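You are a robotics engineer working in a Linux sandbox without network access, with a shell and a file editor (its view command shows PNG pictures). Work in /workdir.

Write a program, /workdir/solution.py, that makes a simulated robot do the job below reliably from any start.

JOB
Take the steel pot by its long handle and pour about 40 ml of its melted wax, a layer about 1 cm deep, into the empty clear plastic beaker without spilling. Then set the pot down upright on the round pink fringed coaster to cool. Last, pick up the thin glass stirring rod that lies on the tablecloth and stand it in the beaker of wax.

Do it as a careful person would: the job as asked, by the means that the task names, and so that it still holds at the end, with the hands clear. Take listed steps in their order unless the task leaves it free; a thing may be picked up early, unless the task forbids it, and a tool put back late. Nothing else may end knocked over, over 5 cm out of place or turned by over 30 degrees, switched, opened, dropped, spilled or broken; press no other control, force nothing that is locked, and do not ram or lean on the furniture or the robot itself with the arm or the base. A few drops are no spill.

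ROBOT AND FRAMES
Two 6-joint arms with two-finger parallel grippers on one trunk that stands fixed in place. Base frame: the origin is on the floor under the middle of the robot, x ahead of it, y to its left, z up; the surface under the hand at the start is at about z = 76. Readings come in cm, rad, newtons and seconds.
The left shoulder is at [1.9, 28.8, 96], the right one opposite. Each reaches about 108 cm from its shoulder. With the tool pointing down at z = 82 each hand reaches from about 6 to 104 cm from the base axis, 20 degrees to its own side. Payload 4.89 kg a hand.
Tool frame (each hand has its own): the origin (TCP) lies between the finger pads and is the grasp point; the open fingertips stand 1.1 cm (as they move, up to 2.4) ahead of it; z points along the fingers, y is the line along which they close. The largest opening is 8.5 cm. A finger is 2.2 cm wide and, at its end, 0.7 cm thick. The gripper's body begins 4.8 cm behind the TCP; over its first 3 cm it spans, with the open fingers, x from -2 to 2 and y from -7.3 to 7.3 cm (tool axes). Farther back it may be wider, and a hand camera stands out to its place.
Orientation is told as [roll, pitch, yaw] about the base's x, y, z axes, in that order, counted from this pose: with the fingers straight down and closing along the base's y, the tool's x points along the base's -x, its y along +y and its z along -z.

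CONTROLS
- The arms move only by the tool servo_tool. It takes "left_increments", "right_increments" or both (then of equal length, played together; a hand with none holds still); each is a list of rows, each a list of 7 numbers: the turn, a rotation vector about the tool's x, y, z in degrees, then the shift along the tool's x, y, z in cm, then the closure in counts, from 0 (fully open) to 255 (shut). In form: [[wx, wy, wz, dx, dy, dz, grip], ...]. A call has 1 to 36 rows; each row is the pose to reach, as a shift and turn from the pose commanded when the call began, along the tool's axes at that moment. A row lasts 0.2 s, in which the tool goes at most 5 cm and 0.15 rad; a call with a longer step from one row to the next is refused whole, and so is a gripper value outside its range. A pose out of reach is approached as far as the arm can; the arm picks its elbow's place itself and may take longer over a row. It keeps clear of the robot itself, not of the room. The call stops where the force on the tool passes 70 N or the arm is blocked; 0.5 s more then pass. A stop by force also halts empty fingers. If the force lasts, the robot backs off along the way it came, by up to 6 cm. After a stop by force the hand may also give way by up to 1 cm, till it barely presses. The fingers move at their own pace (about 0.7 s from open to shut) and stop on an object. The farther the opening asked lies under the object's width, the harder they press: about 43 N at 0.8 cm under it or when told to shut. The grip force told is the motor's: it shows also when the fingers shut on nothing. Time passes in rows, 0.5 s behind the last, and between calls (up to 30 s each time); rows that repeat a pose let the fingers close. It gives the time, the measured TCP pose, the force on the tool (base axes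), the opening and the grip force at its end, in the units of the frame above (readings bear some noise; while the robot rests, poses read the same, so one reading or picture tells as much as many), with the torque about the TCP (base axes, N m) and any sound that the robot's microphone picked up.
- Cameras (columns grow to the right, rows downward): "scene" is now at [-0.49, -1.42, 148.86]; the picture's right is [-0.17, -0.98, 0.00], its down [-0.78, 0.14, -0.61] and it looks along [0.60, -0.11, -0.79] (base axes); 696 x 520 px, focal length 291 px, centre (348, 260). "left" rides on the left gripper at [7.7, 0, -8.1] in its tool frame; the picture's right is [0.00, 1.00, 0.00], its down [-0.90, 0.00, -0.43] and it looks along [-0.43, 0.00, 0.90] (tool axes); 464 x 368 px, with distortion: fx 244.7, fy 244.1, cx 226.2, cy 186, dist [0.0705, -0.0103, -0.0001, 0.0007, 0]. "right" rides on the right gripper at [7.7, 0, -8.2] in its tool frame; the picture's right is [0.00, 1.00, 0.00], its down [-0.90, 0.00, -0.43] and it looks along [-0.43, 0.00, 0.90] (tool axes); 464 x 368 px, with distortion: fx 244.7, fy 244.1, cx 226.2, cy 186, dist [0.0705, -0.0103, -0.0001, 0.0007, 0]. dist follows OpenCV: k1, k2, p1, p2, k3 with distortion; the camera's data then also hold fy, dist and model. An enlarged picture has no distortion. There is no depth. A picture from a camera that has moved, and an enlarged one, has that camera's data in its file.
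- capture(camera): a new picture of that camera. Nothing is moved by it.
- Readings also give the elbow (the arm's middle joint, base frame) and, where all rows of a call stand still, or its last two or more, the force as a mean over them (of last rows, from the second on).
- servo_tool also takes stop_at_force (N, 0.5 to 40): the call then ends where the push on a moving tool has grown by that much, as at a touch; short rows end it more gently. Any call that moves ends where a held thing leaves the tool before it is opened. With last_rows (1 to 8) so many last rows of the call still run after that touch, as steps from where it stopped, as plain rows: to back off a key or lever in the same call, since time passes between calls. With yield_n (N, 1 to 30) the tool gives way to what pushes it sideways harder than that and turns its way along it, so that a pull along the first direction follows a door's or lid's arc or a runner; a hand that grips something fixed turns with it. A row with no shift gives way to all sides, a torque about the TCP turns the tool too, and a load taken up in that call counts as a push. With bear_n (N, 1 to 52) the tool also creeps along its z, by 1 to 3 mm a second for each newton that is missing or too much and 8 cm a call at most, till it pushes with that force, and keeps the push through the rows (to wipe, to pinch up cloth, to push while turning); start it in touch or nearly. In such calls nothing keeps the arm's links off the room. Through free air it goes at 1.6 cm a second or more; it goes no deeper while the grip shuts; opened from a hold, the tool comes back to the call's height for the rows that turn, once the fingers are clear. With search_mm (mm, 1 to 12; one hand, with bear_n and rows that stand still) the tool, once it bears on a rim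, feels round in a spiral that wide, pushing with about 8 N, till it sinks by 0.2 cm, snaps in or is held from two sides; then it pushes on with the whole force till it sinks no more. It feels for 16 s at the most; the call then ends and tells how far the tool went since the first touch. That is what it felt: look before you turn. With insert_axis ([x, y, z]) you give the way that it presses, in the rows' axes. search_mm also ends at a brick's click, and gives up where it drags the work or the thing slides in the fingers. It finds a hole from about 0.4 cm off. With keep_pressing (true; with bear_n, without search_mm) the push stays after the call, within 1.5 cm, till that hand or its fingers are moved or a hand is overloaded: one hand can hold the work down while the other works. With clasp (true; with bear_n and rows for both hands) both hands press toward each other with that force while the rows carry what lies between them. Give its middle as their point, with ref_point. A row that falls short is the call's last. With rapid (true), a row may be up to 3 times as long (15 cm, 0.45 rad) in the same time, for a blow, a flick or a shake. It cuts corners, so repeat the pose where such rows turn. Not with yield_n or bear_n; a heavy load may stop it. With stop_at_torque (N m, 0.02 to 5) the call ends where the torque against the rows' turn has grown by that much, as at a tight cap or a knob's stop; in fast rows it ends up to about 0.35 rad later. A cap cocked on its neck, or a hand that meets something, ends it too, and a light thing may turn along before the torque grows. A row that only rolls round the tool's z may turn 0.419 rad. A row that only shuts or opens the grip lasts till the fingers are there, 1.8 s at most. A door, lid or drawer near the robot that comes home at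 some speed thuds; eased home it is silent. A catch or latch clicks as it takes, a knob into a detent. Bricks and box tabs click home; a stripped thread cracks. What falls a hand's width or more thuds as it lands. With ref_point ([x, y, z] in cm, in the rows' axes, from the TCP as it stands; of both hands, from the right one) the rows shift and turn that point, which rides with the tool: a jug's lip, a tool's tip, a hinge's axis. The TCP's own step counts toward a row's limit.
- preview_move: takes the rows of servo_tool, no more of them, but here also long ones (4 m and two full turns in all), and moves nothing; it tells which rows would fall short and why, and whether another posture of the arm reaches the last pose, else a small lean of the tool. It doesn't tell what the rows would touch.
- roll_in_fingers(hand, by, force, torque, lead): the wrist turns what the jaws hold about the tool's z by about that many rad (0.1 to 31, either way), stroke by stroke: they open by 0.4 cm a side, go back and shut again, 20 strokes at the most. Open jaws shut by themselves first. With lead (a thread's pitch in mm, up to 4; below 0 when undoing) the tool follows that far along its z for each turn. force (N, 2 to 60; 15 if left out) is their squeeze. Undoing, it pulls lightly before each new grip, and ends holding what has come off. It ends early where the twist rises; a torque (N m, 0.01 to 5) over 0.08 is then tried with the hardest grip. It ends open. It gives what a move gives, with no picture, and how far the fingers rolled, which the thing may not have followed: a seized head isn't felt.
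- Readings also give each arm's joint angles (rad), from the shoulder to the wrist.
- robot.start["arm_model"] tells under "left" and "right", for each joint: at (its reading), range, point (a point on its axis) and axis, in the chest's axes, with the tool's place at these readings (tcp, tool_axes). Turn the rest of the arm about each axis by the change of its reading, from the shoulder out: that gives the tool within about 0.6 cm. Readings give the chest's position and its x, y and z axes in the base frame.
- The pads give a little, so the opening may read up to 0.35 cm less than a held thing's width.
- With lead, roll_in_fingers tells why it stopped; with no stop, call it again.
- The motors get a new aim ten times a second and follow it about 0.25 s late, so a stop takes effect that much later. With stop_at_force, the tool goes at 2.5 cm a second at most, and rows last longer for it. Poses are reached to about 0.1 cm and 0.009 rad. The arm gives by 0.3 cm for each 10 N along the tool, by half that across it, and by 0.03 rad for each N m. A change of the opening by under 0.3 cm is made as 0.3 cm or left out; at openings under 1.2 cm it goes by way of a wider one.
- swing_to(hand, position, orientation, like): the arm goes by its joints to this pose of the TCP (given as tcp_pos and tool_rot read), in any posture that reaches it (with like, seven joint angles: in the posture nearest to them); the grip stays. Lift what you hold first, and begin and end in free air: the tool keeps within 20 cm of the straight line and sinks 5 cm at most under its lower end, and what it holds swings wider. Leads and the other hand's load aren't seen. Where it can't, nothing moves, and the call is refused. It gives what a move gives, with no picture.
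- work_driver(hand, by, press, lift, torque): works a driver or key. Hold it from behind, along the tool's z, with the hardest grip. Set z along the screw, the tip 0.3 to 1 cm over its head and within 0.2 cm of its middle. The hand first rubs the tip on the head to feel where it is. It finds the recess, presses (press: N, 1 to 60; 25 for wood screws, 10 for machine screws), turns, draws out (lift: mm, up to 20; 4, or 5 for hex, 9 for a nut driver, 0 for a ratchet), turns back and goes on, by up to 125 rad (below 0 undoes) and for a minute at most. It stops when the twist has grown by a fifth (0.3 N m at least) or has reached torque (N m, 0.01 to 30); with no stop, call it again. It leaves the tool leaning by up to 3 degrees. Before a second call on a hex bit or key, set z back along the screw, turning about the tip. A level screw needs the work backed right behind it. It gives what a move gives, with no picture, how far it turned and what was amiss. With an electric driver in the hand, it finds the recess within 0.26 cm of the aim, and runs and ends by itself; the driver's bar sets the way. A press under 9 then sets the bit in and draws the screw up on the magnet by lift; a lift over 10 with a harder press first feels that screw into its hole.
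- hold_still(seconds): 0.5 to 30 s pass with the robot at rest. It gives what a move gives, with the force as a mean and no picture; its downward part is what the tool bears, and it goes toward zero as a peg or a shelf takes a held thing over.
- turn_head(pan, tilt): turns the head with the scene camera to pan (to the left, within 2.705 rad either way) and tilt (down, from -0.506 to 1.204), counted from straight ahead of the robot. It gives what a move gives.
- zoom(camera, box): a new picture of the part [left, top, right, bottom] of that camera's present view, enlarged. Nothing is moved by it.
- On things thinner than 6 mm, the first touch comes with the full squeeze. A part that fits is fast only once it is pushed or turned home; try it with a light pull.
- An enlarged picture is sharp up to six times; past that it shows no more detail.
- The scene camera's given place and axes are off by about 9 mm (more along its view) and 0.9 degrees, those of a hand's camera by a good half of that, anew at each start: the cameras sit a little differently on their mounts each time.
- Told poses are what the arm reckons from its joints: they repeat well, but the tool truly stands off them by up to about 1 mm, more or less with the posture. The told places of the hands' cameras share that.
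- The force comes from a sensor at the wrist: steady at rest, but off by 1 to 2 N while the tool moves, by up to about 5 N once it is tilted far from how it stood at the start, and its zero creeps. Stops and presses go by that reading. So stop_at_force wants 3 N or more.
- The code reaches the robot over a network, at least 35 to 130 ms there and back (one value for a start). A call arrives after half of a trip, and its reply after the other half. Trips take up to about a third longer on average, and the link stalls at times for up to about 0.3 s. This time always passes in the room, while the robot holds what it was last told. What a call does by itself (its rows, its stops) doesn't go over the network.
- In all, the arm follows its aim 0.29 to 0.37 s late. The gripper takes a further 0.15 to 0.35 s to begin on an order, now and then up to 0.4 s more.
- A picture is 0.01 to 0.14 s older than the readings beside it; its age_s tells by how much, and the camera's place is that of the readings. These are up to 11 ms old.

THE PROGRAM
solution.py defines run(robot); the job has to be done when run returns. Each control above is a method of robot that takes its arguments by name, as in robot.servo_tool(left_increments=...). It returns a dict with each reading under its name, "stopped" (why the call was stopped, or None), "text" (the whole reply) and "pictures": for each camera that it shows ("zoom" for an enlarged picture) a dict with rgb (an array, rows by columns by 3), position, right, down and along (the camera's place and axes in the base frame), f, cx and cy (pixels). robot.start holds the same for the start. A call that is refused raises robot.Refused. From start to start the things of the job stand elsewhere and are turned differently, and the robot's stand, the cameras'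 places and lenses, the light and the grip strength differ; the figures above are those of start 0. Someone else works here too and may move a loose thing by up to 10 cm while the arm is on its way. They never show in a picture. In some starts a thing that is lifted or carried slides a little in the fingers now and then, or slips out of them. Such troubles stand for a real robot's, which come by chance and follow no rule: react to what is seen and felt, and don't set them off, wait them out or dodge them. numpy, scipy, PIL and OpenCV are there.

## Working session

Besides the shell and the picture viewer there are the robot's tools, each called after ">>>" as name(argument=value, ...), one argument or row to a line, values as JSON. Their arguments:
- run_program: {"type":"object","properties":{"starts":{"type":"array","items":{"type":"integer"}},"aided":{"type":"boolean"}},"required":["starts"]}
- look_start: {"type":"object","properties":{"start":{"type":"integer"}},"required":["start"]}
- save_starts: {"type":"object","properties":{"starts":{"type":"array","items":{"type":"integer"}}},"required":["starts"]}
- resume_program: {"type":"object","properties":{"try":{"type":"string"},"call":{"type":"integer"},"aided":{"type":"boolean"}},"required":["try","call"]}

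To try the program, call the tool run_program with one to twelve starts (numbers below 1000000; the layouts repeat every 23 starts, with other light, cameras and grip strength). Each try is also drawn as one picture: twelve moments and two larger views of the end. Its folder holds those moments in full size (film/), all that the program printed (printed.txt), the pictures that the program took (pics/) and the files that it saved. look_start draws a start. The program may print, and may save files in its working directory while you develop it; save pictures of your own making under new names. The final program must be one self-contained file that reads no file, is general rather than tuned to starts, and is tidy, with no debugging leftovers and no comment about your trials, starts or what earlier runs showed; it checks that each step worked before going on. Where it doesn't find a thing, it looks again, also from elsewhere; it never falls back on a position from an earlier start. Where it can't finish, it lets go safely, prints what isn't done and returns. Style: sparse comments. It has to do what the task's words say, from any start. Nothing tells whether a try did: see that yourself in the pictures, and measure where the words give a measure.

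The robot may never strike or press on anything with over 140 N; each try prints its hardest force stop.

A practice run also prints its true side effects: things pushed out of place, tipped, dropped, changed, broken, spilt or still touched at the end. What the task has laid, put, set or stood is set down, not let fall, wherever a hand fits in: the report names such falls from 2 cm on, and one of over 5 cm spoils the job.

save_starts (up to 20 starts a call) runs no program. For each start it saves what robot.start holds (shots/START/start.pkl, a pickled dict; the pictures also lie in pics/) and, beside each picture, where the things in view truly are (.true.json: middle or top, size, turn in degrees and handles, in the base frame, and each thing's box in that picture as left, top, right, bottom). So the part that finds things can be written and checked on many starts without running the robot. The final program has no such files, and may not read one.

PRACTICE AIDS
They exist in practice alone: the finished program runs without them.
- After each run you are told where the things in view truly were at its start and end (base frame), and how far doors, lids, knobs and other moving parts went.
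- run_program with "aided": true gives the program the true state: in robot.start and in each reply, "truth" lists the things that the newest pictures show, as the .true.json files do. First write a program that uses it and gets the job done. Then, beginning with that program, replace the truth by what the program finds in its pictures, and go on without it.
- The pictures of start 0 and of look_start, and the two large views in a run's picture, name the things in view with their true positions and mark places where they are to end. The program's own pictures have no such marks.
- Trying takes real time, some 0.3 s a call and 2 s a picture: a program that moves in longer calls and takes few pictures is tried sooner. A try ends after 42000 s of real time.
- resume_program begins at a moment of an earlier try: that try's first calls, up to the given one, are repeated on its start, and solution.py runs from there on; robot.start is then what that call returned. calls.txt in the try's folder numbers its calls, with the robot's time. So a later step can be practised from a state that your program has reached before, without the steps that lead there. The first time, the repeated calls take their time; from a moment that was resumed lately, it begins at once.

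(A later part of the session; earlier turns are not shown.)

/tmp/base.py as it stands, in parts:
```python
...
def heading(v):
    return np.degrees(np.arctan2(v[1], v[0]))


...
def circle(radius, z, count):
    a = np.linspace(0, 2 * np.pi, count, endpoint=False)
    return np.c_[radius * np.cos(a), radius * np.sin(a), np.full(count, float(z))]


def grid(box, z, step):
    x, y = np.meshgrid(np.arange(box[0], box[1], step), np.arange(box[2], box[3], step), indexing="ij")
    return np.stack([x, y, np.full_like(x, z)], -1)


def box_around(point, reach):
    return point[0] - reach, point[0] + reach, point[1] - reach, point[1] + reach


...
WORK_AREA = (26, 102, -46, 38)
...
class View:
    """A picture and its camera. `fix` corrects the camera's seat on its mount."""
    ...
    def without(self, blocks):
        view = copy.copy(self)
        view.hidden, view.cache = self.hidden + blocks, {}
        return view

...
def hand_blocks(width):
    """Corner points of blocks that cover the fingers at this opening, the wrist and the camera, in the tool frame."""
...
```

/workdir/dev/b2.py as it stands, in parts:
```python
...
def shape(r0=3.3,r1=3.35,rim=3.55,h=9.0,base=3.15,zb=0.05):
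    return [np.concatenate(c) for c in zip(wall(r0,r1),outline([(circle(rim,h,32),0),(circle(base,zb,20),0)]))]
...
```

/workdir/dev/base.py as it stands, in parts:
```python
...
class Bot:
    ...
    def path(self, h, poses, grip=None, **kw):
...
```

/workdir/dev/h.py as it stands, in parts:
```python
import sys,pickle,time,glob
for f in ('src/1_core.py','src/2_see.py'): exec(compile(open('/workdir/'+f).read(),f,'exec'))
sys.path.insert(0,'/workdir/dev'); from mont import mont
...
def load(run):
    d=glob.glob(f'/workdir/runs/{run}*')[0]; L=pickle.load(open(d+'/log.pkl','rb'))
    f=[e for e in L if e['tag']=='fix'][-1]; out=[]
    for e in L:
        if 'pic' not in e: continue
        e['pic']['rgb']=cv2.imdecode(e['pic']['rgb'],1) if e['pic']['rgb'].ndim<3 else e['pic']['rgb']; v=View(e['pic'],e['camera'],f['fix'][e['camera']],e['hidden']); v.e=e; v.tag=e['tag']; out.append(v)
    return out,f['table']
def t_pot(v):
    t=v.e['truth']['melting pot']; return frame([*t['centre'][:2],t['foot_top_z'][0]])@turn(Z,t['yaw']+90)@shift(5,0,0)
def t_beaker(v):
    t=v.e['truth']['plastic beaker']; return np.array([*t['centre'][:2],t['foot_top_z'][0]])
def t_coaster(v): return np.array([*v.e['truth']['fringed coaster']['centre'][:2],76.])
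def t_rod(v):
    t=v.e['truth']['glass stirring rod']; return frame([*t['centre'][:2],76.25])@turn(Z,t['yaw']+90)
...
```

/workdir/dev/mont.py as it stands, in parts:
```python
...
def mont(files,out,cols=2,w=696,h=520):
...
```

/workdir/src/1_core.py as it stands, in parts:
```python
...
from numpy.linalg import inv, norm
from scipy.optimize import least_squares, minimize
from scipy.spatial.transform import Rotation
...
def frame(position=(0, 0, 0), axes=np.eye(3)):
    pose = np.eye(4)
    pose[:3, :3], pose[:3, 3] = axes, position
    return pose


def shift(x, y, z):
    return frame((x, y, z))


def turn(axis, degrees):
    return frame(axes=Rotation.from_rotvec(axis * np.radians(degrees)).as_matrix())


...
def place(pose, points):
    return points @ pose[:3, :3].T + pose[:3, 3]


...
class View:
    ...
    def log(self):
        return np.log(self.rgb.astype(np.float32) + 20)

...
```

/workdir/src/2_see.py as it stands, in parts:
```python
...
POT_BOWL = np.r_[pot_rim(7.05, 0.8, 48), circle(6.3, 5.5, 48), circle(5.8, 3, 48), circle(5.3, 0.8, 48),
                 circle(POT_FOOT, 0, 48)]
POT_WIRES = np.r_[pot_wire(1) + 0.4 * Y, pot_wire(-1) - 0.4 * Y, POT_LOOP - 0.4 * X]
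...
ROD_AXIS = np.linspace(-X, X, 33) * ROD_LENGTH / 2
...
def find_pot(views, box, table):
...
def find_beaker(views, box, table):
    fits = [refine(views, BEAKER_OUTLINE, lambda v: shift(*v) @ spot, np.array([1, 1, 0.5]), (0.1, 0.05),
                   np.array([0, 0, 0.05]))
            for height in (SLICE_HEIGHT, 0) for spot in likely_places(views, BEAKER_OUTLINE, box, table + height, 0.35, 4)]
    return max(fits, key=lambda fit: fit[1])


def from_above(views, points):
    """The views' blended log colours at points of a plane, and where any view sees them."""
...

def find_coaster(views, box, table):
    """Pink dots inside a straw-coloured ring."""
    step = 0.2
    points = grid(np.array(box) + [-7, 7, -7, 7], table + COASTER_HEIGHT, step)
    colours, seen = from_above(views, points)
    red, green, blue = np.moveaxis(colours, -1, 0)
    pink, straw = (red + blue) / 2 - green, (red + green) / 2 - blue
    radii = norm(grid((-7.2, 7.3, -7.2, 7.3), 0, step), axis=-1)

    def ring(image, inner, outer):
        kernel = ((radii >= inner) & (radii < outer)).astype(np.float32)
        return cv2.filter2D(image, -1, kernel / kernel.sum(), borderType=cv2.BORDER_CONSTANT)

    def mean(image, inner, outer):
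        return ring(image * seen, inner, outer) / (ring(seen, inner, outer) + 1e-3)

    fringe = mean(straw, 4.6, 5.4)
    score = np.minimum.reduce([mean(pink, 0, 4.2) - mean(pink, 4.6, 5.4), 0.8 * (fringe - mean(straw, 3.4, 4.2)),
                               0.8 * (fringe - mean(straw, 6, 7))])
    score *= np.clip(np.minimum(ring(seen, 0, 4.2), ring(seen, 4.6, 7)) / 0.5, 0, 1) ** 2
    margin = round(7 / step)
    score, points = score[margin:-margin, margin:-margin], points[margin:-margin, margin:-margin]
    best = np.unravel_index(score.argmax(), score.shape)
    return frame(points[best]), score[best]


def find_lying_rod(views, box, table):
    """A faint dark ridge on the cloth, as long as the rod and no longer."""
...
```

```bash
cd /workdir && ls runs | tail -30; ls runs/017_start8 | head; cat runs/017_start8/dev.txt | head -200; cat /tmp/x.py; nproc; free -g
```

```text
004_start0
005_start0
006_start0
007_start0
008_start3
009_start1
010_start1
011_start1
012_start0
012_start2
013_start1
013_start11
013_start19
013_start22
013_start3
013_start5
014_start11
015_start11
016_start2
017_start10
017_start11
017_start12
017_start4
017_start6
017_start7
017_start8
017_start9
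018_start11
019_start8
020_start9
calls.txt
dev.txt
film
film.png
finds.pkl
log.pkl
pics
printed.txt
solution.py
[0] get_ready
[33] cal ({'left': [0.24, 0.59, -0.28, 0.22, 0.31, 0.72], 'right': [-0.23, 0.31, 0.09, 0.63, -0.38, -0.77], 'scene': [0.56, -0.72, 0.05, -0.62, -0.75, -0.63]}, np.float64(75.96))
[33]  find pot 0.837 err [0.1, 0.0, -0.1] 0.1 
[33]  find beaker 0.548 err [0.2, -0.1, -0.1] 0.0 
[33]  find coaster 0.100 err [-0.0, 0.1, -0.0] 0.0 
[33]  find rod 0.803 err [0.1, -0.0, -0.0] 0.0 
[33] pour_wax
[33] take_pot
[51]  find pot 0.812 err [-0.0, -0.0, -0.0] -0.2 
[59]  find pot 0.797 err [-0.0, -0.0, -0.0] -0.2 
[64]  find pot 0.805 err [-0.1, 0.0, -0.0] 0.4 
[71]   grip 255 w 0.43 gf 24.6 tcp [76.19, 19.87, 89.0] F [0.8, 0.3, 0.6]
[72]   fit_held_pot 0.82 err [0.0, -0.1, -0.1] tilt 0.7/1 slide [-0.0, -0.3, -0.4] [0.11, -0.04, 0.05] w 0.43
[74] bring_pot_to_beaker
[84]   fit_held_pot 0.80 err [-0.0, -0.0, -0.1] tilt 0.4/1 slide [0.4, 0.0, -0.6] [0.12, -0.0, 0.08] w 0.43
[84]  find beaker 0.597 err [0.1, -0.1, 0.0] 0.0 
[88]  find beaker 0.622 err [0.1, -0.3, 0.0] 0.0 
[88] bring_pot_to_beaker -> True
[88] pour
[94]   fit_held_pot 0.79 err [-0.1, -0.0, 0.1] tilt 23.7/24 slide [0.3, -0.2, -0.1] [-0.02, -0.08, 0.11] w 0.43
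[94]   depth 0.00 at 23.6 match 0.61 
[96]   fit_held_pot 0.80 err [-0.1, 0.0, 0.1] tilt 26.4/26 slide [0.1, -0.5, -0.4] [0.0, -0.03, 0.09] w 0.43
[96]   depth 0.00 at 26.1 match 0.60 
[98]   fit_held_pot 0.81 err [-0.0, -0.0, 0.1] tilt 28.3/28 slide [0.1, -0.3, 0.0] [0.03, -0.09, 0.11] w 0.43
[98]   depth 0.00 at 28.0 match 0.60 
[100]   fit_held_pot 0.81 err [-0.1, 0.0, 0.1] tilt 30.2/30 slide [0.2, -0.4, -0.1] [-0.01, -0.09, 0.09] w 0.43
[100]   depth 0.00 at 30.1 match 0.61 
[102]   fit_held_pot 0.81 err [-0.0, 0.0, 0.0] tilt 32.2/32 slide [0.2, -0.6, -0.2] [0.03, -0.01, 0.05] w 0.43
[102]   depth 0.00 at 31.9 match 0.61 
[104]   fit_held_pot 0.81 err [-0.0, 0.0, 0.1] tilt 34.1/34 slide [0.5, -0.9, -0.4] [0.01, 0.03, 0.07] w 0.43
[104]   depth 0.00 at 34.2 match 0.60 
[107]   fit_held_pot 0.80 err [-0.1, 0.1, 0.1] tilt 35.9/36 slide [0.1, -0.7, -0.4] [0.01, -0.0, 0.08] w 0.43
[107]   depth 0.00 at 35.6 match 0.61 
[109]   fit_held_pot 0.80 err [-0.0, 0.0, 0.0] tilt 38.2/38 slide [0.4, -0.9, -0.1] [0.02, 0.02, 0.06] w 0.43
[109]   depth 0.00 at 38.2 match 0.61 
[111]   fit_held_pot 0.78 err [-0.0, 0.1, 0.1] tilt 39.9/40 slide [0.4, -0.5, 0.4] [-0.0, -0.1, 0.11] w 0.43
[111]   depth 0.00 at 40.0 match 0.60 
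[113]   fit_held_pot 0.75 err [-0.1, 0.1, 0.1] tilt 42.2/42 slide [0.3, -0.7, 0.1] [0.02, -0.03, 0.1] w 0.43
[113]   depth 0.00 at 42.1 match 0.61 
[115]   fit_held_pot 0.78 err [-0.0, -0.0, 0.1] tilt 43.9/44 slide [0.4, -0.8, 0.4] [0.05, -0.02, 0.1] w 0.43
[115]   depth 0.38 at 43.9 match 0.59 
[118]   fit_held_pot 0.75 err [-0.0, -0.0, 0.1] tilt 45.6/45 slide [0.1, -0.4, 0.5] [0.05, -0.13, 0.07] w 0.43
[118]   depth 0.60 at 45.3 match 0.58 
[120]   fit_held_pot 0.76 err [0.0, 0.0, 0.0] tilt 47.6/47 slide [-0.2, -0.8, -0.5] [0.06, 0.07, 0.05] w 0.43
[120]   depth 0.86 at 47.0 match 0.61 
[122]   fit_held_pot 0.77 err [-0.0, -0.1, 0.1] tilt 48.8/48 slide [-0.2, -0.3, 1.1] [0.05, -0.2, 0.12] w 0.43
[122]   depth 0.96 at 48.2 match 0.62 
[124]   fit_held_pot 0.72 err [-0.0, 0.1, -0.0] tilt 49.8/49 slide [-0.3, -0.1, -1.1] [0.1, 0.25, 0.14] w 0.43
[124]   depth 1.18 at 49.1 match 0.59 
[129]   depth 1.38 at 37.4 match 0.60 
[134] pour_wax -> True
[134] set_pot_on_coaster
[138]  find coaster 0.100 err [0.1, 0.0, -0.0] 0.0 
[138] standing_place
[138] standing_place -> (-40, 10)
[143]   fit_held_pot 0.54 err [0.0, -0.5, -0.2] tilt 10.4/10 slide [0.0, 0.2, 0.4] [0.47, -0.29, 0.05] w 0.43
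[143]  find coaster 0.073 err [0.0, 0.1, -0.0] 0.0 
[147]   fit_held_pot 0.77 err [-0.0, -0.1, 0.1] tilt 9.8/9 slide [0.0, -0.7, 0.2] [0.07, -0.02, 0.04] w 0.43
[147]  find coaster 0.030 err [0.1, 0.0, -0.0] 0.0 BAD 
[147] release_pot
[155] make_room
[161] stand_back
[170] pot_on_coaster
[170]  find pot 0.836 err [0.1, 0.0, 0.0] 0.2 
[170]  find coaster 0.018 err [11.3, -1.4, -0.0] 0.0 (under pot) 
[170] pot_on_coaster -> True
[170] set_pot_on_coaster -> True
[175] take_rod
[178]  find rod 0.843 err [0.0, -0.0, -0.0] -0.1 
[181]  find rod 0.844 err [0.1, -0.0, -0.0] 0.0 
[183]  find rod 0.717 err [0.0, -0.0, -0.0] -0.3 
[189]   ! right stopped in row 10 (right hand): the force on the tool changed by as much as miss [0.0, 0.03, 0.74] 0.5 at [52.92, -18.01, 78.4] F [0.0, 0.2, 0.2]
[191]   grip 255 w 0.0 gf 17.4 tcp [52.94, -18.0, 78.81] F [-0.8, 0.2, 6.4]
[193]   grip 189 w 2.21 gf 0.1 tcp [52.94, -18.0, 78.83] F [-0.4, 0.0, -0.2]
[198]   MOVED glass stirring rod [48.0, -18.0, 76.2] -> [48.0, -18.3, 76.2] -90.0 -90.0 90 at take_rod tcp [ 52. -18.  98.]
[198]  find rod 0.883 err [0.1, -0.1, -0.0] -0.7 
[200]  find rod 0.879 err [0.0, -0.0, -0.0] 0.0 
[203]  find rod 0.721 err [0.1, -0.0, -0.0] -0.0 
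[210]   ! right stopped in row 11 (right hand): the force on the tool changed by as much as miss [-0.0, 0.04, 0.74] 0.2 at [53.0, -18.29, 78.4] F [-0.1, -0.4, 0.6]
[212]   grip 255 w 0.49 gf 25.3 tcp [53.01, -18.27, 78.51] F [-0.1, -0.1, 0.1]
[216] bring_rod_to_beaker
[220]  find beaker 0.556 err [0.0, -0.1, 0.1] 0.0 
[229]   fit_held_rod 0.70 err [-0.0, 0.0, 0.1] tilt 22.1/158 change [-0.0, 0.4, -0.0] [0.0, 0.12, 0.01] w 0.43
[229]  find beaker 0.591 err [-0.0, -0.1, 0.1] 0.0 
[232] bring_rod_to_beaker -> True
[232] lower_rod
[235]   fit_held_rod 0.48 err [0.1, 0.0, 0.1] tilt 21.3/159 change [0.0, -0.5, -0.0] [-0.0, -0.11, 0.0] w 0.43
[241]   grip 164 w 3.0 gf 0.2 tcp [83.09, 0.58, 90.62] F [-0.8, -0.1, 0.8]
[243] stand_back
[249] rod_in_beaker
[249]  find beaker 0.524 err [0.1, -0.1, 0.0] 0.0 
[249]   find_standing_rod 0.51 err [-0.1, 0.0, 0.1] tilt 35.3/146 w 3.0
[249] rod_in_beaker -> True
[249] pot_on_coaster
[254]  find pot 0.840 err [0.1, -0.0, 0.0] 0.2 
[254]  find coaster 0.016 err [-9.7, -1.2, -0.0] 0.0 (under pot) 
[254] pot_on_coaster -> True
[254] finish
[259] stand_back
[259] wall 2220 cpu 36 {'melting pot': ([61.3, 4.2, 79.6], -131.0, 0), 'plastic beaker': ([81.8, -0.5, 81.6], -132.0, 0), 'fringed coaster': ([64.8, 1.1, 76.2], -31.0, 0), 'glass stirring rod': ([83.1, 0.6, 84.2], 9.0, 146)}
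def run(robot):
    robot.start['pictures']={c:robot.capture(camera=c)['pictures'][c] for c in ('left','right','scene')}
    rig=Rig(robot); rig.grip['right']=closure(3)
    g=shift(76.8,-5.5-3.3,85.2)@DOWN
    rig.move('right',raised(g,15)); rig.move('right',g,1); rig.set_grip('right',SHUT); print(rig.width('right'))
    rig.move('right',raised(g,14),1.5)
    rig.move('right',shift(60,-32,105)@DOWN,2)
    for a in (40,80,115,125):
        print(rig.try_move('right',shift(60,-32,105)@turn(Y,a)@DOWN,2))
    rig.rest(15)
2
               total        used        free      shared  buff/cache   available
Mem:               3           0           3           0           0           3
Swap:              0           0           0
```

View /workdir/start0/pics/000_scene.png

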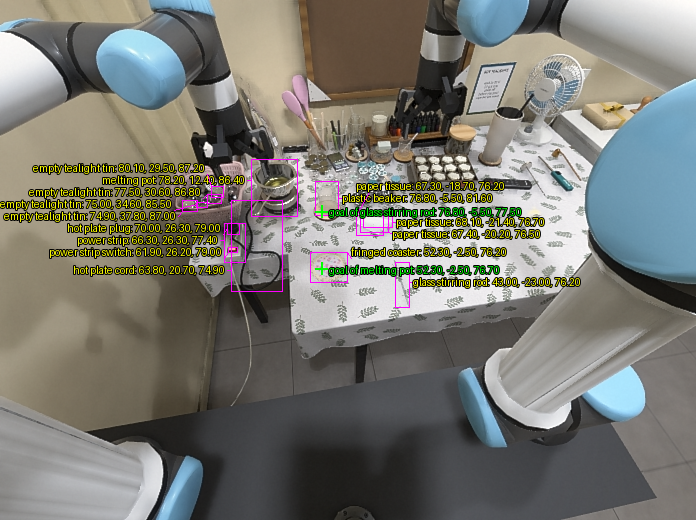

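```bash
cd /workdir && for r in 018_start11 019_start8; do echo == $r; ls runs/$r runs/$r/pics | head -30; awk '/^def run/{p=1} p' runs/$r/solution.py; cat runs/$r/printed.txt; done; ls view | tail -20; ls dev; cat dev/mont.py
```

```text
== 018_start11
runs/018_start11:
calls.txt
film
film.png
pics
printed.txt
solution.py

runs/018_start11/pics:
158_left.json
158_left.png
159_right.json
159_right.png
160_scene.json
160_scene.png
def run(robot):
    robot.start['pictures']={c:robot.capture(camera=c)['pictures'][c] for c in ('left','right','scene')}
    rig=Rig(robot); rig.grip['right']=120
    print(rig.tool('right').round(2), rig.state['right_joint angles'], rig.state['right_elbow'])
    t=rig.tool('right')
    for d in ((0,-5,0),(-3.6,-4,0),(2,-5,0),(5,-5,0),(0,-5,1),(0,-5,3),(0,0,15)):
        r=robot.preview_move(right_increments=rig.rows('right',[shift(*d)@t])); print(d,r['text'][:400].replace('\n',' '))
    r=robot.preview_move(right_increments=rig.rows('right',[shift(0,-d,0)@t for d in (1,2,3,4,5)])); print(r['text'][:600].replace('\n',' '))
    for k in range(5):
        rig.try_move('right',shift(0,-1,0)@rig.tool('right'),1); print(rig.tool('right')[:3,3].round(2),rig.state['right_joint angles'], rig.state['right_elbow'], rig.state['text'].split('\n')[0][:200], rig.state['text'].split('\n')[-1][:300])
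[[-7.300e-01  1.900e-01  6.500e-01  2.611e+01]
 [ 6.800e-01  1.200e-01  7.200e-01  3.830e+00]
 [ 6.000e-02  9.700e-01 -2.200e-01  8.314e+01]
 [ 0.000e+00  0.000e+00  0.000e+00  1.000e+00]] [0.932, 0.377, 0.0, 2.459, 1.047, -1.663, -1.489] [14.82, -28.99, 135.5]
(0, -5, 0) every row is in reach
(-3.6, -4, 0) right hand would fall short: row 1 (row 1: the arm would meet the robot's body; short by 1.9 cm and 0.0 rad; no clear posture reaches the last pose from here; it does with the tool turned by [-0.192, 0.175, 0.017] rad about the base axes)
(2, -5, 0) every row is in reach
(5, -5, 0) every row is in reach
(0, -5, 1) every row is in reach
(0, -5, 3) every row is in reach
(0, 0, 15) every row is in reach
every row is in reach
[26.02  2.78 83.11] [0.909, 0.365, 0.0, 2.491, 1.065, -1.641, -1.494] [14.79, -29.59, 135.7] time_s: 162.1 head pan, tilt: [-0.049, 0.848]
[26.07  1.83 83.13] [0.881, 0.353, 0.0, 2.519, 1.082, -1.613, -1.501] [14.8, -30.2, 135.89] time_s: 163.2 head pan, tilt: [-0.049, 0.848]
[26.01  0.84 83.11] [0.855, 0.34, 0.0, 2.548, 1.1, -1.588, -1.506] [14.81, -30.8, 136.09] time_s: 164.3 head pan, tilt: [-0.049, 0.848]
[26.11 -0.23 83.13] [0.82, 0.326, 0.0, 2.58, 1.117, -1.553, -1.513] [14.79, -31.52, 136.2] time_s: 165.4 head pan, tilt: [-0.049, 0.848]
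[26.05 -1.16 83.13] [0.787, 0.316, 0.0, 2.609, 1.134, -1.522, -1.52] [14.8, -32.11, 136.41] time_s: 166.5 head pan, tilt: [-0.049, 0.848]
== 019_start8
runs/019_start8:
calls.txt
film
film.png
pics
printed.txt
solution.py

runs/019_start8/pics:
184_left.json
184_left.png
185_right.json
185_right.png
186_scene.json
186_scene.png
187_right.json
187_right.png
188_right.json
188_right.png
193_right.json
193_right.png
198_right.json
198_right.png
204_right.json
204_right.png
209_right.json
209_right.png
214_right.json
214_right.png
218_right.json
def run(robot):
    robot.start['pictures']={c:robot.capture(camera=c)['pictures'][c] for c in ('left','right','scene')}
    rig=Rig(robot); rig.grip['right']=closure(2.2)
    def rod():
        return [(t['centre'],t['yaw'],t['tilt']) for t in robot.capture(camera='right').get('truth',[]) if 'rod' in t['name']]
    t0=rig.tool('right'); print(t0[:3,3],rod(),rig.state['right_wrist_force'])
    for k,up in enumerate((0,0.1,0,-0.05,0.1,0.15,0,0.2)):
        c=rod()[0][0]
        t=frame([t0[0,3]+c[0]-48,t0[1,3]+c[1]+18,t0[2,3]],t0[:3,:3])
        rig.move('right',t,1)
        rig.try_move('right',raised(t,-1.3),0.1,stop_at_force=3); z=rig.tool('right')[2,3]; f=rig.state['right_wrist_force']
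        if up: rig.move('right',raised(rig.tool('right'),up),0.5)
        z1=rig.tool('right')[2,3]
        rig.set_grip('right',SHUT); s=rig.state
        print('up',up,'stop',z,f,'before',z1,'after',s['right_tcp_pos'],'w',s['right_grip_width'],'gf',s['right_grasp_force'],s['right_wrist_force'])
        t=rig.tool('right'); rig.try_move('right',raised(t,1.5),0.5); print('    lifted',rig.width('right'),rod(),rig.tool('right')[2,3])
        rig.try_move('right',raised(t,0.1),0.5); rig.set_grip('right',closure(2.2)); rig.move('right',raised(t,1),1)
    rig.move('right',raised(rig.tool('right'),5),2); rig.set_grip('right',SHUT)
    for x in (34,33.5,33,32.5,32,31.5,31,30.5,30):
        x+=5
        rig.move('right',shift(x,-28,80)@DOWN,3)
        ok=rig.try_move('right',shift(x,-28,77)@DOWN,0.3,stop_at_force=3); print('probe',x,ok,rig.state['right_tcp_pos'],rig.state['right_wrist_force'])
        rig.move('right',shift(x,-28,80)@DOWN,3)
        if ok: break
    rig.move('right',shift(45,-28,100)@DOWN,3)
    for yaw,sl in ((150,35),(110,35)):
        rig.try_move('right',rig.aimed('right',np.array([38,-25,76]),34,yaw,sl)); robot.capture(camera='right'); print(rig.state['right_joint angles'])
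[ 52.95 -18.03  78.96] [([48.0, -18.0, 76.2], -90.0, 90)] [-0.2, 0.1, 0.0]
up 0 stop 78.4 [-0.1, -0.3, 0.3] before 78.4 after [52.92, -18.04, 78.42] w 0.49 gf 24.9 [0.0, -0.7, 0.8]
    lifted 0.49 [([48.0, -18.0, 77.7], -90.0, 90)] 79.87
up 0.1 stop 78.4 [-0.1, -0.3, 0.4] before 78.5 after [52.94, -17.93, 78.5] w 0.49 gf 25.5 [-0.4, -0.3, -0.2]
    lifted 0.43 [([48.0, -17.9, 77.7], -91.0, 90)] 79.97
up 0 stop 78.4 [-0.4, -0.5, 0.1] before 78.4 after [52.96, -18.0, 78.42] w 0.49 gf 25.0 [-0.9, -0.5, 1.0]
    lifted 0.43 [([48.0, -17.9, 77.7], -91.0, 90)] 79.88
up -0.05 stop 78.4 [-0.6, -0.5, 0.7] before 78.4 after [53.04, -17.93, 78.41] w 0.49 gf 25.1 [-1.7, -0.3, 4.5]
    lifted 0.43 [([48.0, -17.9, 77.6], -91.0, 90)] 79.8
up 0.1 stop 78.4 [-0.5, -0.4, 0.3] before 78.49 after [52.99, -17.9, 78.49] w 0.49 gf 25.0 [-0.7, -0.8, 0.0]
    lifted 0.43 [([48.0, -17.9, 77.7], -91.0, 90)] 80.0
up 0.15 stop 78.39 [-1.5, -0.3, 2.1] before 78.53 after [53.08, -17.77, 78.54] w 0.43 gf 24.8 [-0.4, -0.4, 0.7]
    lifted 0.43 [([48.0, -17.7, 77.7], -91.0, 90)] 79.99
up 0 stop 78.38 [-0.3, -0.4, 0.8] before 78.38 after [53.02, -17.77, 78.4] w 0.49 gf 25.4 [-0.9, -0.6, 1.1]
    lifted 0.43 [([48.0, -17.7, 77.7], -90.0, 90)] 79.9
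up 0.2 stop 78.4 [-0.2, -0.8, 0.8] before 78.59 after [53.03, -17.73, 78.59] w 0.36 gf 23.6 [-0.3, -0.5, 0.4]
    lifted 0.36 [([48.1, -17.7, 77.7], -91.0, 90)] 80.09
probe 39 False [39.04, -28.04, 78.38] [-0.2, -0.4, 0.0]
probe 38.5 False [38.5, -28.05, 78.39] [-0.4, -0.3, 1.2]
probe 38 False [38.03, -28.03, 78.39] [-0.3, -0.3, -0.1]
probe 37.5 False [37.48, -28.05, 78.37] [0.0, -0.5, 0.6]
probe 37 False [36.92, -28.05, 78.61] [-1.1, 0.1, 2.3]
probe 36.5 False [36.53, -28.0, 78.38] [0.1, -0.5, 0.2]
probe 36 True [35.98, -28.03, 76.95] [0.2, -0.3, 0.2]
[-0.082, -0.049, 0.0, 2.039, 1.84, 1.501, -2.707]
[-0.283, -0.274, 0.0, 2.236, 1.861, 1.431, -2.208]
a.png
b.png
c.png
fix0.npy
m.png
sc0.png
sc1.png
sc2.png
sc3.png
b1.py
b2.py
base.py
cal.py
collect.py
f1.py
fitpot.py
flat.py
h.py
k2.py
kin.py
logger.py
mk.sh
mont.py
r1.py
wrap.py
import sys,cv2,numpy as np
def mont(files,out,cols=2,w=696,h=520):
    ims=[]
    for f in files:
        im=cv2.imread(f) if isinstance(f,str) else f
        s=min(w/im.shape[1],h/im.shape[0])
        im=cv2.resize(im,None,fx=s,fy=s,interpolation=cv2.INTER_CUBIC if s>1 else cv2.INTER_AREA)
        c=np.zeros((h,w,3),np.uint8); c[:im.shape[0],:im.shape[1]]=im[:h,:w]
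        if isinstance(f,str): cv2.putText(c,'/'.join(f.split('/')[-3::2]),(4,14),0,0.45,(0,0,255),1)
        ims.append(c)
    while len(ims)%cols: ims.append(np.zeros((h,w,3),np.uint8))
    cv2.imwrite(out,np.vstack([np.hstack(ims[i:i+cols]) for i in range(0,len(ims),cols)]))
if __name__=='__main__':
    cols=int(sys.argv[2].split(':')[0]); w=int(sys.argv[2].split(':')[1]) if ':' in sys.argv[2] else 696
    mont(sys.argv[3:],sys.argv[1],cols,w,int(w*0.78))
```

```bash
cd /workdir && cat > /tmp/m1.py <<'E'
exec(open('/workdir/dev/h.py').read())
ims=[]
for run in ('017_start4','017_start8','017_start9','017_start10','017_start11','017_start12'):
    V,table=load(run)
    vs=[v for v in V if v.tag=='get_ready']
    sc=[v for v in vs if v.camera=='scene'][-4:]
    pts=grid((20,102,-50,42),table,0.25)
    col,seen=from_above(sc,pts)
    im=np.clip(np.exp(col)-20,0,255).astype(np.uint8)[::-1,::-1,::-1].copy()
    ims.append(im)
mont(ims,'view/a.png',3,460,410)
E
python3 /tmp/m1.py
```

```text
(no output)
```

View /workdir/view/a.png

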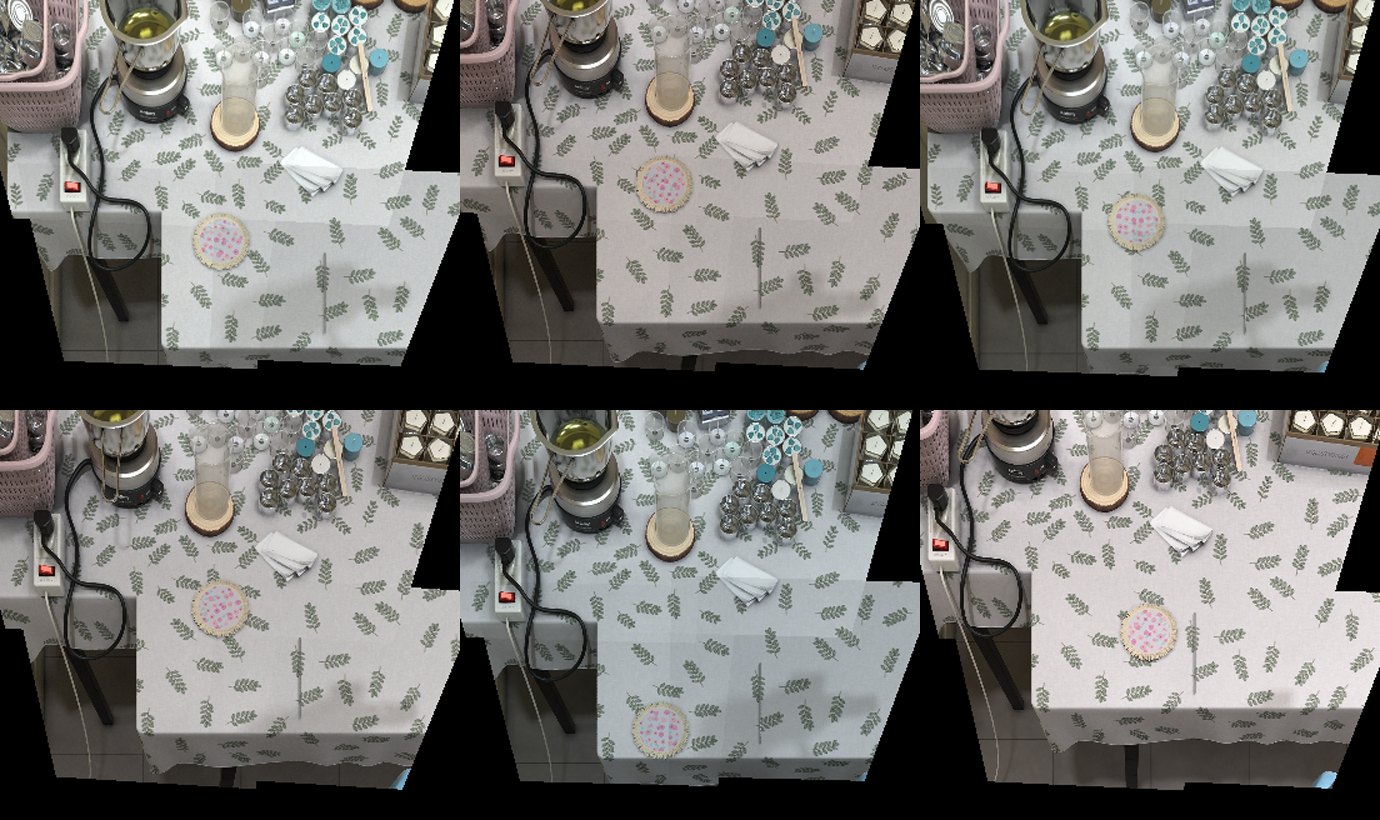

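```bash
cd /workdir && ls runs/019_start8/pics | tail -8; cp -r src src_old2; python3 - <<'E'
import re
p='src/2_see.py'; s=open(p).read()
new='''def find_front_edge(view, near):
    """The step from the dark floor to the cloth, seen from over the table: origin on the edge, x into the table."""
    step, best = 0.1, (np.eye(4), -1.0)
    area = grid((-16, 16, -14, 14), 0, step)[:, ::5]
    for yaw in np.arange(-20, 20.1, 1):
        pose = frame(near) @ turn(Z, yaw)
        colours, seen = from_above([view], place(pose, area))
        grey = colours.mean(2)
        rise = ((grey[6:] - grey[:-6]) * seen[6:] * seen[:-6]).mean(1)
        if rise.max() > best[1]:
            best = pose @ shift(area[3:-3, 0, 0][rise > 0.8 * rise.max()].mean(), 0, 0), rise.max()
    return best


def floor_strips(views, edge):
    """Strips in the table's plane that reach from the robot to where the cloth begins."""
    area = grid((-15, 70, -30, 70), 0, 1.0)
    cloth = np.zeros(area.shape[:2], bool)
    for view in views:
        colours, seen = from_above([view], place(edge, area))
        grey = colours.mean(2) * seen * (area[..., 0] >= 0)
        cloth |= grey > np.percentile(grey[grey > 0], 85) - 0.25
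    begins = median_filter(np.where(cloth.any(0), area[cloth.argmax(0), 0, 0], 70), 7)
    return [place(edge, np.array([(x, y + side, 0) for x in (-15, end) for side in (-0.6, 0.6)]))
            for y, end in zip(area[0, :, 1], begins)]


def find_coaster('''
s=s.replace('def find_coaster(',new,1); open(p,'w').write(s)
p='src/1_core.py'; s=open(p).read()
s=s.replace('from scipy.optimize','from scipy.ndimage import median_filter\nfrom scipy.optimize'); open(p,'w').write(s)
E
cat > /tmp/m2.py <<'E'
exec(open('/workdir/dev/h.py').read())
import json
V,table=load('017_start8')
L=pickle.load(open('/workdir/runs/017_start8/log.pkl','rb')); fix=[e for e in L if e['tag']=='fix'][-1]['fix']
fs=sorted(glob.glob('/workdir/runs/019_start8/pics/*_right.png'))[-2:]
ims=[]
for f in fs:
    j=json.load(open(f[:-3]+'json')); print(j)
    ims.append(cv2.imread(f))
mont(ims,'view/a.png',2,464,368)
E
python3 /tmp/m2.py
```

```text
261_right.json
261_right.png
267_right.json
267_right.png
299_right.json
299_right.png
302_right.json
302_right.png
{'position': [54.86, -34.72, 103.92], 'right': [-0.4982, -0.8671, 0.0009], 'down': [-0.7106, 0.409, 0.5726], 'along': [-0.4968, 0.2845, -0.8199], 'f': 244.7, 'cx': 226.2, 'cy': 186.0, 'fy': 244.1, 'dist': [0.0705, -0.0103, -0.0001, 0.0007, 0], 'model': 'radial', 'age_s': 0.048}
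{'position': [44.66, -43.4, 103.85], 'right': [-0.9402, -0.3404, -0.0012], 'down': [-0.2784, 0.767, 0.5782], 'along': [-0.1959, 0.5439, -0.8159], 'f': 244.7, 'cx': 226.2, 'cy': 186.0, 'fy': 244.1, 'dist': [0.0705, -0.0103, -0.0001, 0.0007, 0], 'model': 'radial', 'age_s': 0.052}
```

View /workdir/view/a.png

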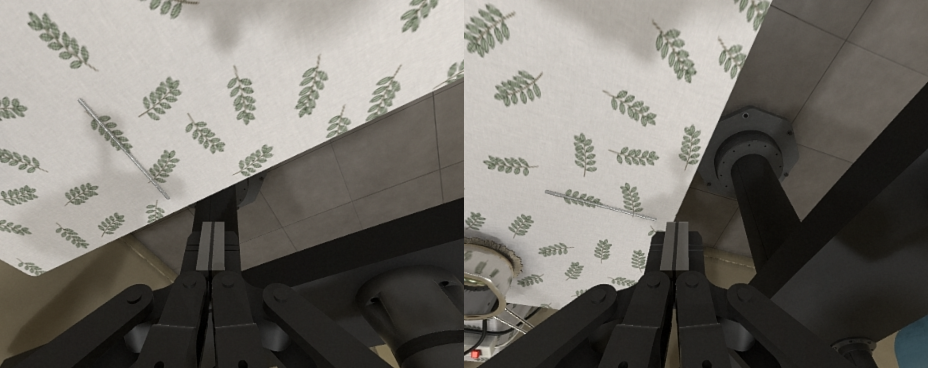

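```bash
cd /workdir && cat > /tmp/m2.py <<'E'
exec(open('/workdir/dev/h.py').read())
import json
V,table=load('017_start8')
L=pickle.load(open('/workdir/runs/017_start8/log.pkl','rb')); fix=[e for e in L if e['tag']=='fix'][-1]['fix']
fs=sorted(glob.glob('/workdir/runs/019_start8/pics/*_right.png'))[-2:]
mount=inv(V[1].e['tools']['right'])@V[1].told if V[1].camera=='right' else None
print([v.camera for v in V[:12]])
for f in fs:
    j=json.load(open(f[:-3]+'json')); j['rgb']=cv2.imread(f)[...,::-1]
    v=View(j,'right',fix['right']); tool=v.told@inv(mount); v.hidden=[place(tool,b) for b in hand_blocks(0)]
    t0=time.time(); e,s=find_front_edge(v,[38,-27,table]); print(e[:3,3],heading(e[:3,0]),s,time.time()-t0)
ims=[]
for run,ex in (('017_start4',32.3),('017_start8',37.3),('017_start9',32.3),('017_start10',37.3),('017_start11',32.3),('017_start12',42.3)):
    V,table=load(run)
    sc=[v for v in V if v.tag=='get_ready' and v.camera=='scene'][-4:]
    strips=floor_strips(sc,frame([ex,-27,table]))
    pts=grid((20,102,-50,42),table,0.25)
    col,seen=from_above([v.without(strips) for v in sc],pts)
    ims.append(np.clip(np.exp(col)-20,0,255).astype(np.uint8)[::-1,::-1,::-1].copy())
mont(ims,'view/a.png',3,460,410)
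E
python3 /tmp/m2.py
```

```text
['left', 'right', 'scene', 'scene', 'scene', 'scene', 'scene', 'scene', 'right', 'right', 'right', 'left']
[ 37.45 -27.    75.96] 0.0 1.2517833 0.1937398910522461
[ 37.4  -27.    75.96] 0.0 0.88188964 0.14159226417541504
```

View /workdir/view/a.png

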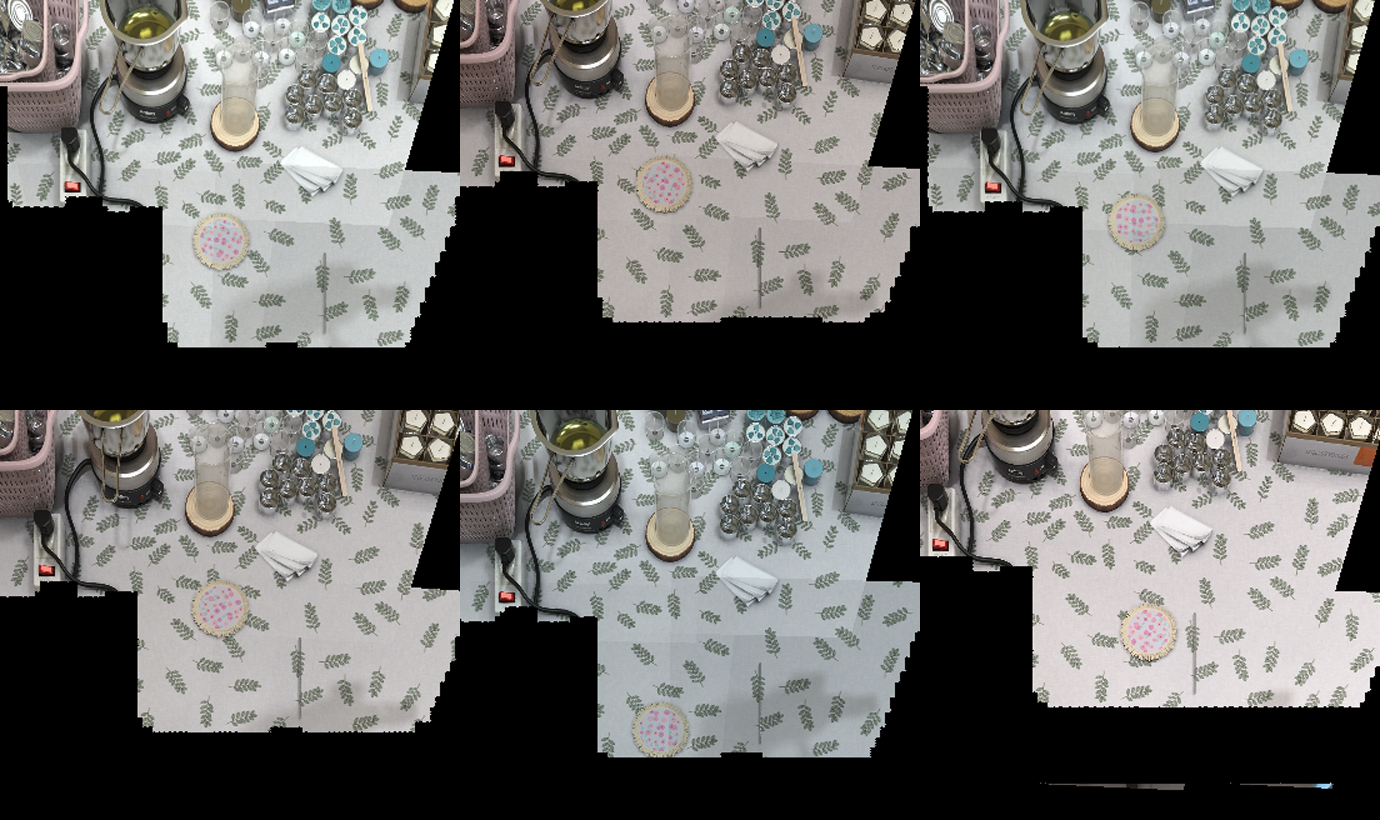

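```bash
cd /workdir && sed -i 's/area = grid((-15, 70, -30, 70), 0, 1.0)/area = grid((-1, 70, -30, 70), 0, 1.0)/; s/for x in (-15, end) for side/for x in (-20, end) for side/' src/2_see.py && cat > /tmp/m3.py <<'E'
exec(open('/workdir/dev/h.py').read())
import os
for d in sorted(glob.glob('/workdir/runs/01[237]_*')):
    if not os.path.exists(d+'/log.pkl'): continue
    run=os.path.basename(d)
    try:
        L=pickle.load(open(d+'/log.pkl','rb')); f=[e for e in L if e['tag']=='fix'][-1]
    except Exception as e: print(run,e); continue
    V=[]
    for e in L:
        if e['tag']=='fix': break
        e['pic']['rgb']=cv2.imdecode(e['pic']['rgb'],1) if e['pic']['rgb'].ndim<3 else e['pic']['rgb']; v=View(e['pic'],e['camera'],f['fix'][e['camera']],e['hidden']); v.e=e; V.append(v)
    table=f['table']; last=V[-1]
    sc=[v for v in V if v.camera=='scene'][-4:]; hands=[v for v in V if v.camera!='scene']
    rod=t_rod(last); ex=rod[0,3]-10.7
    strips=floor_strips(sc,frame([ex,-27,table]))
    out=run
    for label,vs in (('sc',sc),('all',sc+hands)):
        out+=' | '+label
        pot,s=find_pot(vs,WORK_AREA,table); T=t_pot(last); out+=f' pot {s:.2f} {norm((pot-T)[:3,3]):.1f} {heading((inv(T)@pot)[:3,0]):.0f}'
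        vs=[v.without(strips+[place(T,p) for p in (POT_BOWL,POT_WIRES)]) for v in vs]
        b,s=find_beaker(vs,WORK_AREA,table); out+=f' bk {s:.2f} {norm(b[:3,3]-t_beaker(last)):.1f}'
        b,s=find_coaster(vs,WORK_AREA,table); out+=f' co {s:.3f} {norm(b[:3,3]-t_coaster(last)):.1f}'
        b,s=find_lying_rod(vs,WORK_AREA,table); out+=f' rod {s:.2f} {norm((b-rod)[:3,3]):.1f}'
    print(out,flush=True)
E
time python3 /tmp/m3.py
```

```text
012_start0 | sc pot 0.80 0.2 -0 bk 0.58 1.7 co 0.097 0.5 rod 0.58 0.1 | all pot 0.75 0.2 -0 bk 0.48 0.2 co 0.093 0.5 rod 0.54 0.2
012_start2 | sc pot 0.80 0.3 0 bk 0.58 1.7 co 0.098 0.5 rod 0.82 0.1 | all pot 0.59 0.1 -171 bk 0.49 0.2 co 0.096 0.5 rod 0.75 43.1
013_start1 | sc pot 0.82 0.4 0 bk 0.56 1.8 co 0.099 0.3 rod 0.80 0.1 | all pot 0.79 0.2 0 bk 0.47 0.0 co 0.097 0.3 rod 0.75 45.0
013_start11 | sc pot 0.84 0.2 0 bk 0.60 1.8 co 0.099 0.4 rod 0.70 0.0 | all pot 0.69 0.2 0 bk 0.47 0.1 co 0.097 0.4 rod 0.66 45.6
013_start19 | sc pot 0.80 0.1 -0 bk 0.50 0.3 co 0.100 0.4 rod 0.74 0.1 | all pot 0.71 0.0 -0 bk 0.48 0.2 co 0.097 0.4 rod 0.70 0.1
013_start22 | sc pot 0.77 0.2 0 bk 0.48 1.6 co 0.101 0.5 rod 0.79 0.1 | all pot 0.71 0.8 177 bk 0.52 47.6 co 0.097 0.5 rod 0.74 43.1
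013_start3 | sc pot 0.82 0.3 0 bk 0.48 1.6 co 0.096 0.4 rod 0.73 44.7 | all pot 0.79 0.1 0 bk 0.42 0.1 co 0.095 0.4 rod 0.80 46.3
013_start5 | sc pot 0.82 0.2 0 bk 0.56 2.0 co 0.099 0.3 rod 0.78 0.2 | all pot 0.71 0.2 0 bk 0.49 0.2 co 0.095 0.3 rod 0.69 45.8
017_start10 | sc pot 0.79 0.2 -0 bk 0.56 1.8 co 0.098 0.4 rod 0.80 0.1 | all pot 0.58 0.2 -172 bk 0.47 51.1 co 0.097 0.4 rod 0.65 0.1
017_start11 | sc pot 0.82 0.2 0 bk 0.62 1.7 co 0.099 0.5 rod 0.68 0.1 | all pot 0.70 0.1 -0 bk 0.47 0.1 co 0.097 0.5 rod 0.68 45.7
017_start12 | sc pot 0.81 0.2 -0 bk 0.53 1.8 co 0.099 0.5 rod 0.82 0.1 | all pot 0.74 0.1 0 bk 0.49 0.1 co 0.095 0.5 rod 0.81 43.7
017_start4 | sc pot 0.81 0.1 0 bk 0.54 1.8 co 0.097 0.4 rod 0.58 0.1 | all pot 0.69 0.1 -0 bk 0.47 0.2 co 0.095 0.4 rod 0.57 0.1
017_start6 | sc pot 0.81 0.2 0 bk 0.56 1.7 co 0.099 0.5 rod 0.84 0.1 | all pot 0.67 0.2 0 bk 0.47 0.3 co 0.098 0.5 rod 0.72 0.1
017_start7 | sc pot 0.80 0.2 -0 bk 0.54 1.9 co 0.098 0.5 rod 0.80 0.1 | all pot 0.72 0.1 -0 bk 0.42 0.2 co 0.095 0.5 rod 0.69 45.1
017_start8 | sc pot 0.84 0.1 0 bk 0.55 0.3 co 0.100 0.4 rod 0.80 0.1 | all pot 0.75 0.0 0 bk 0.48 0.1 co 0.098 0.4 rod 0.71 45.2
017_start9 | sc pot 0.61 0.4 -145 bk 0.54 1.8 co 0.097 0.3 rod 0.62 0.1 | all pot 0.72 0.2 0 bk 0.49 0.2 co 0.095 0.3 rod 0.58 0.4
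real	8m43.694s
user	8m55.184s
sys	0m13.717s
```

```bash
cd /workdir && cat >> dev/h.py <<'E'

def ready(run):
    d=glob.glob(f'/workdir/runs/{run}*')[0]
    L=pickle.load(open(d+'/log.pkl','rb')); f=[e for e in L if e['tag']=='fix'][-1]; V=[]
    for e in L:
        if e['tag']=='fix': break
        e['pic']['rgb']=cv2.imdecode(e['pic']['rgb'],1) if e['pic']['rgb'].ndim<3 else e['pic']['rgb']; v=View(e['pic'],e['camera'],f['fix'][e['camera']],e['hidden']); v.e=e; V.append(v)
    return [v for v in V if v.camera=='scene'][-4:],[v for v in V if v.camera!='scene'],V[-1],f['table']
def topdown(vs,box,z,step=0.15):
    col,seen=from_above(vs,grid(box,z,step))
    return np.clip(np.exp(col)-20,0,255).astype(np.uint8)[::-1,::-1,::-1].copy()
E
cat > /tmp/m4.py <<'E'
exec(open('/workdir/dev/h.py').read())
ims=[]
for run,allv in (('013_start3',0),('017_start8',1),('017_start11',1)):
    sc,hands,last,table=ready(run)
    rod=t_rod(last); strips=floor_strips(sc,frame([rod[0,3]-10.7,-27,table])); T=t_pot(last)
    vs=[v.without(strips+[place(T,p) for p in (POT_BOWL,POT_WIRES)]) for v in sc+hands*allv]
    b,s=find_lying_rod(vs,WORK_AREA,table); print(run,b[:3,3],heading(b[:3,0]),s)
    box=box_around(b[:3,3],20); im=topdown(vs,box,table+.25,0.1)
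    for p in place(b,ROD_AXIS[[0,-1]]): cv2.circle(im,(int((box[3]-p[1])/.1),int((box[1]-p[0])/.1)),5,(0,0,255),1)
    ims.append(im)
mont(ims,'view/a.png',3,400,400)
E
python3 /tmp/m4.py
```

```text
013_start3 [ 80.46 -37.46  76.21] 82.38609313964844 0.730649
017_start8 [ 85.09 -43.91  76.21] 82.07188720703125 0.70544696
017_start11 [ 80.18 -44.49  76.35] 83.29641418457031 0.6822232
```

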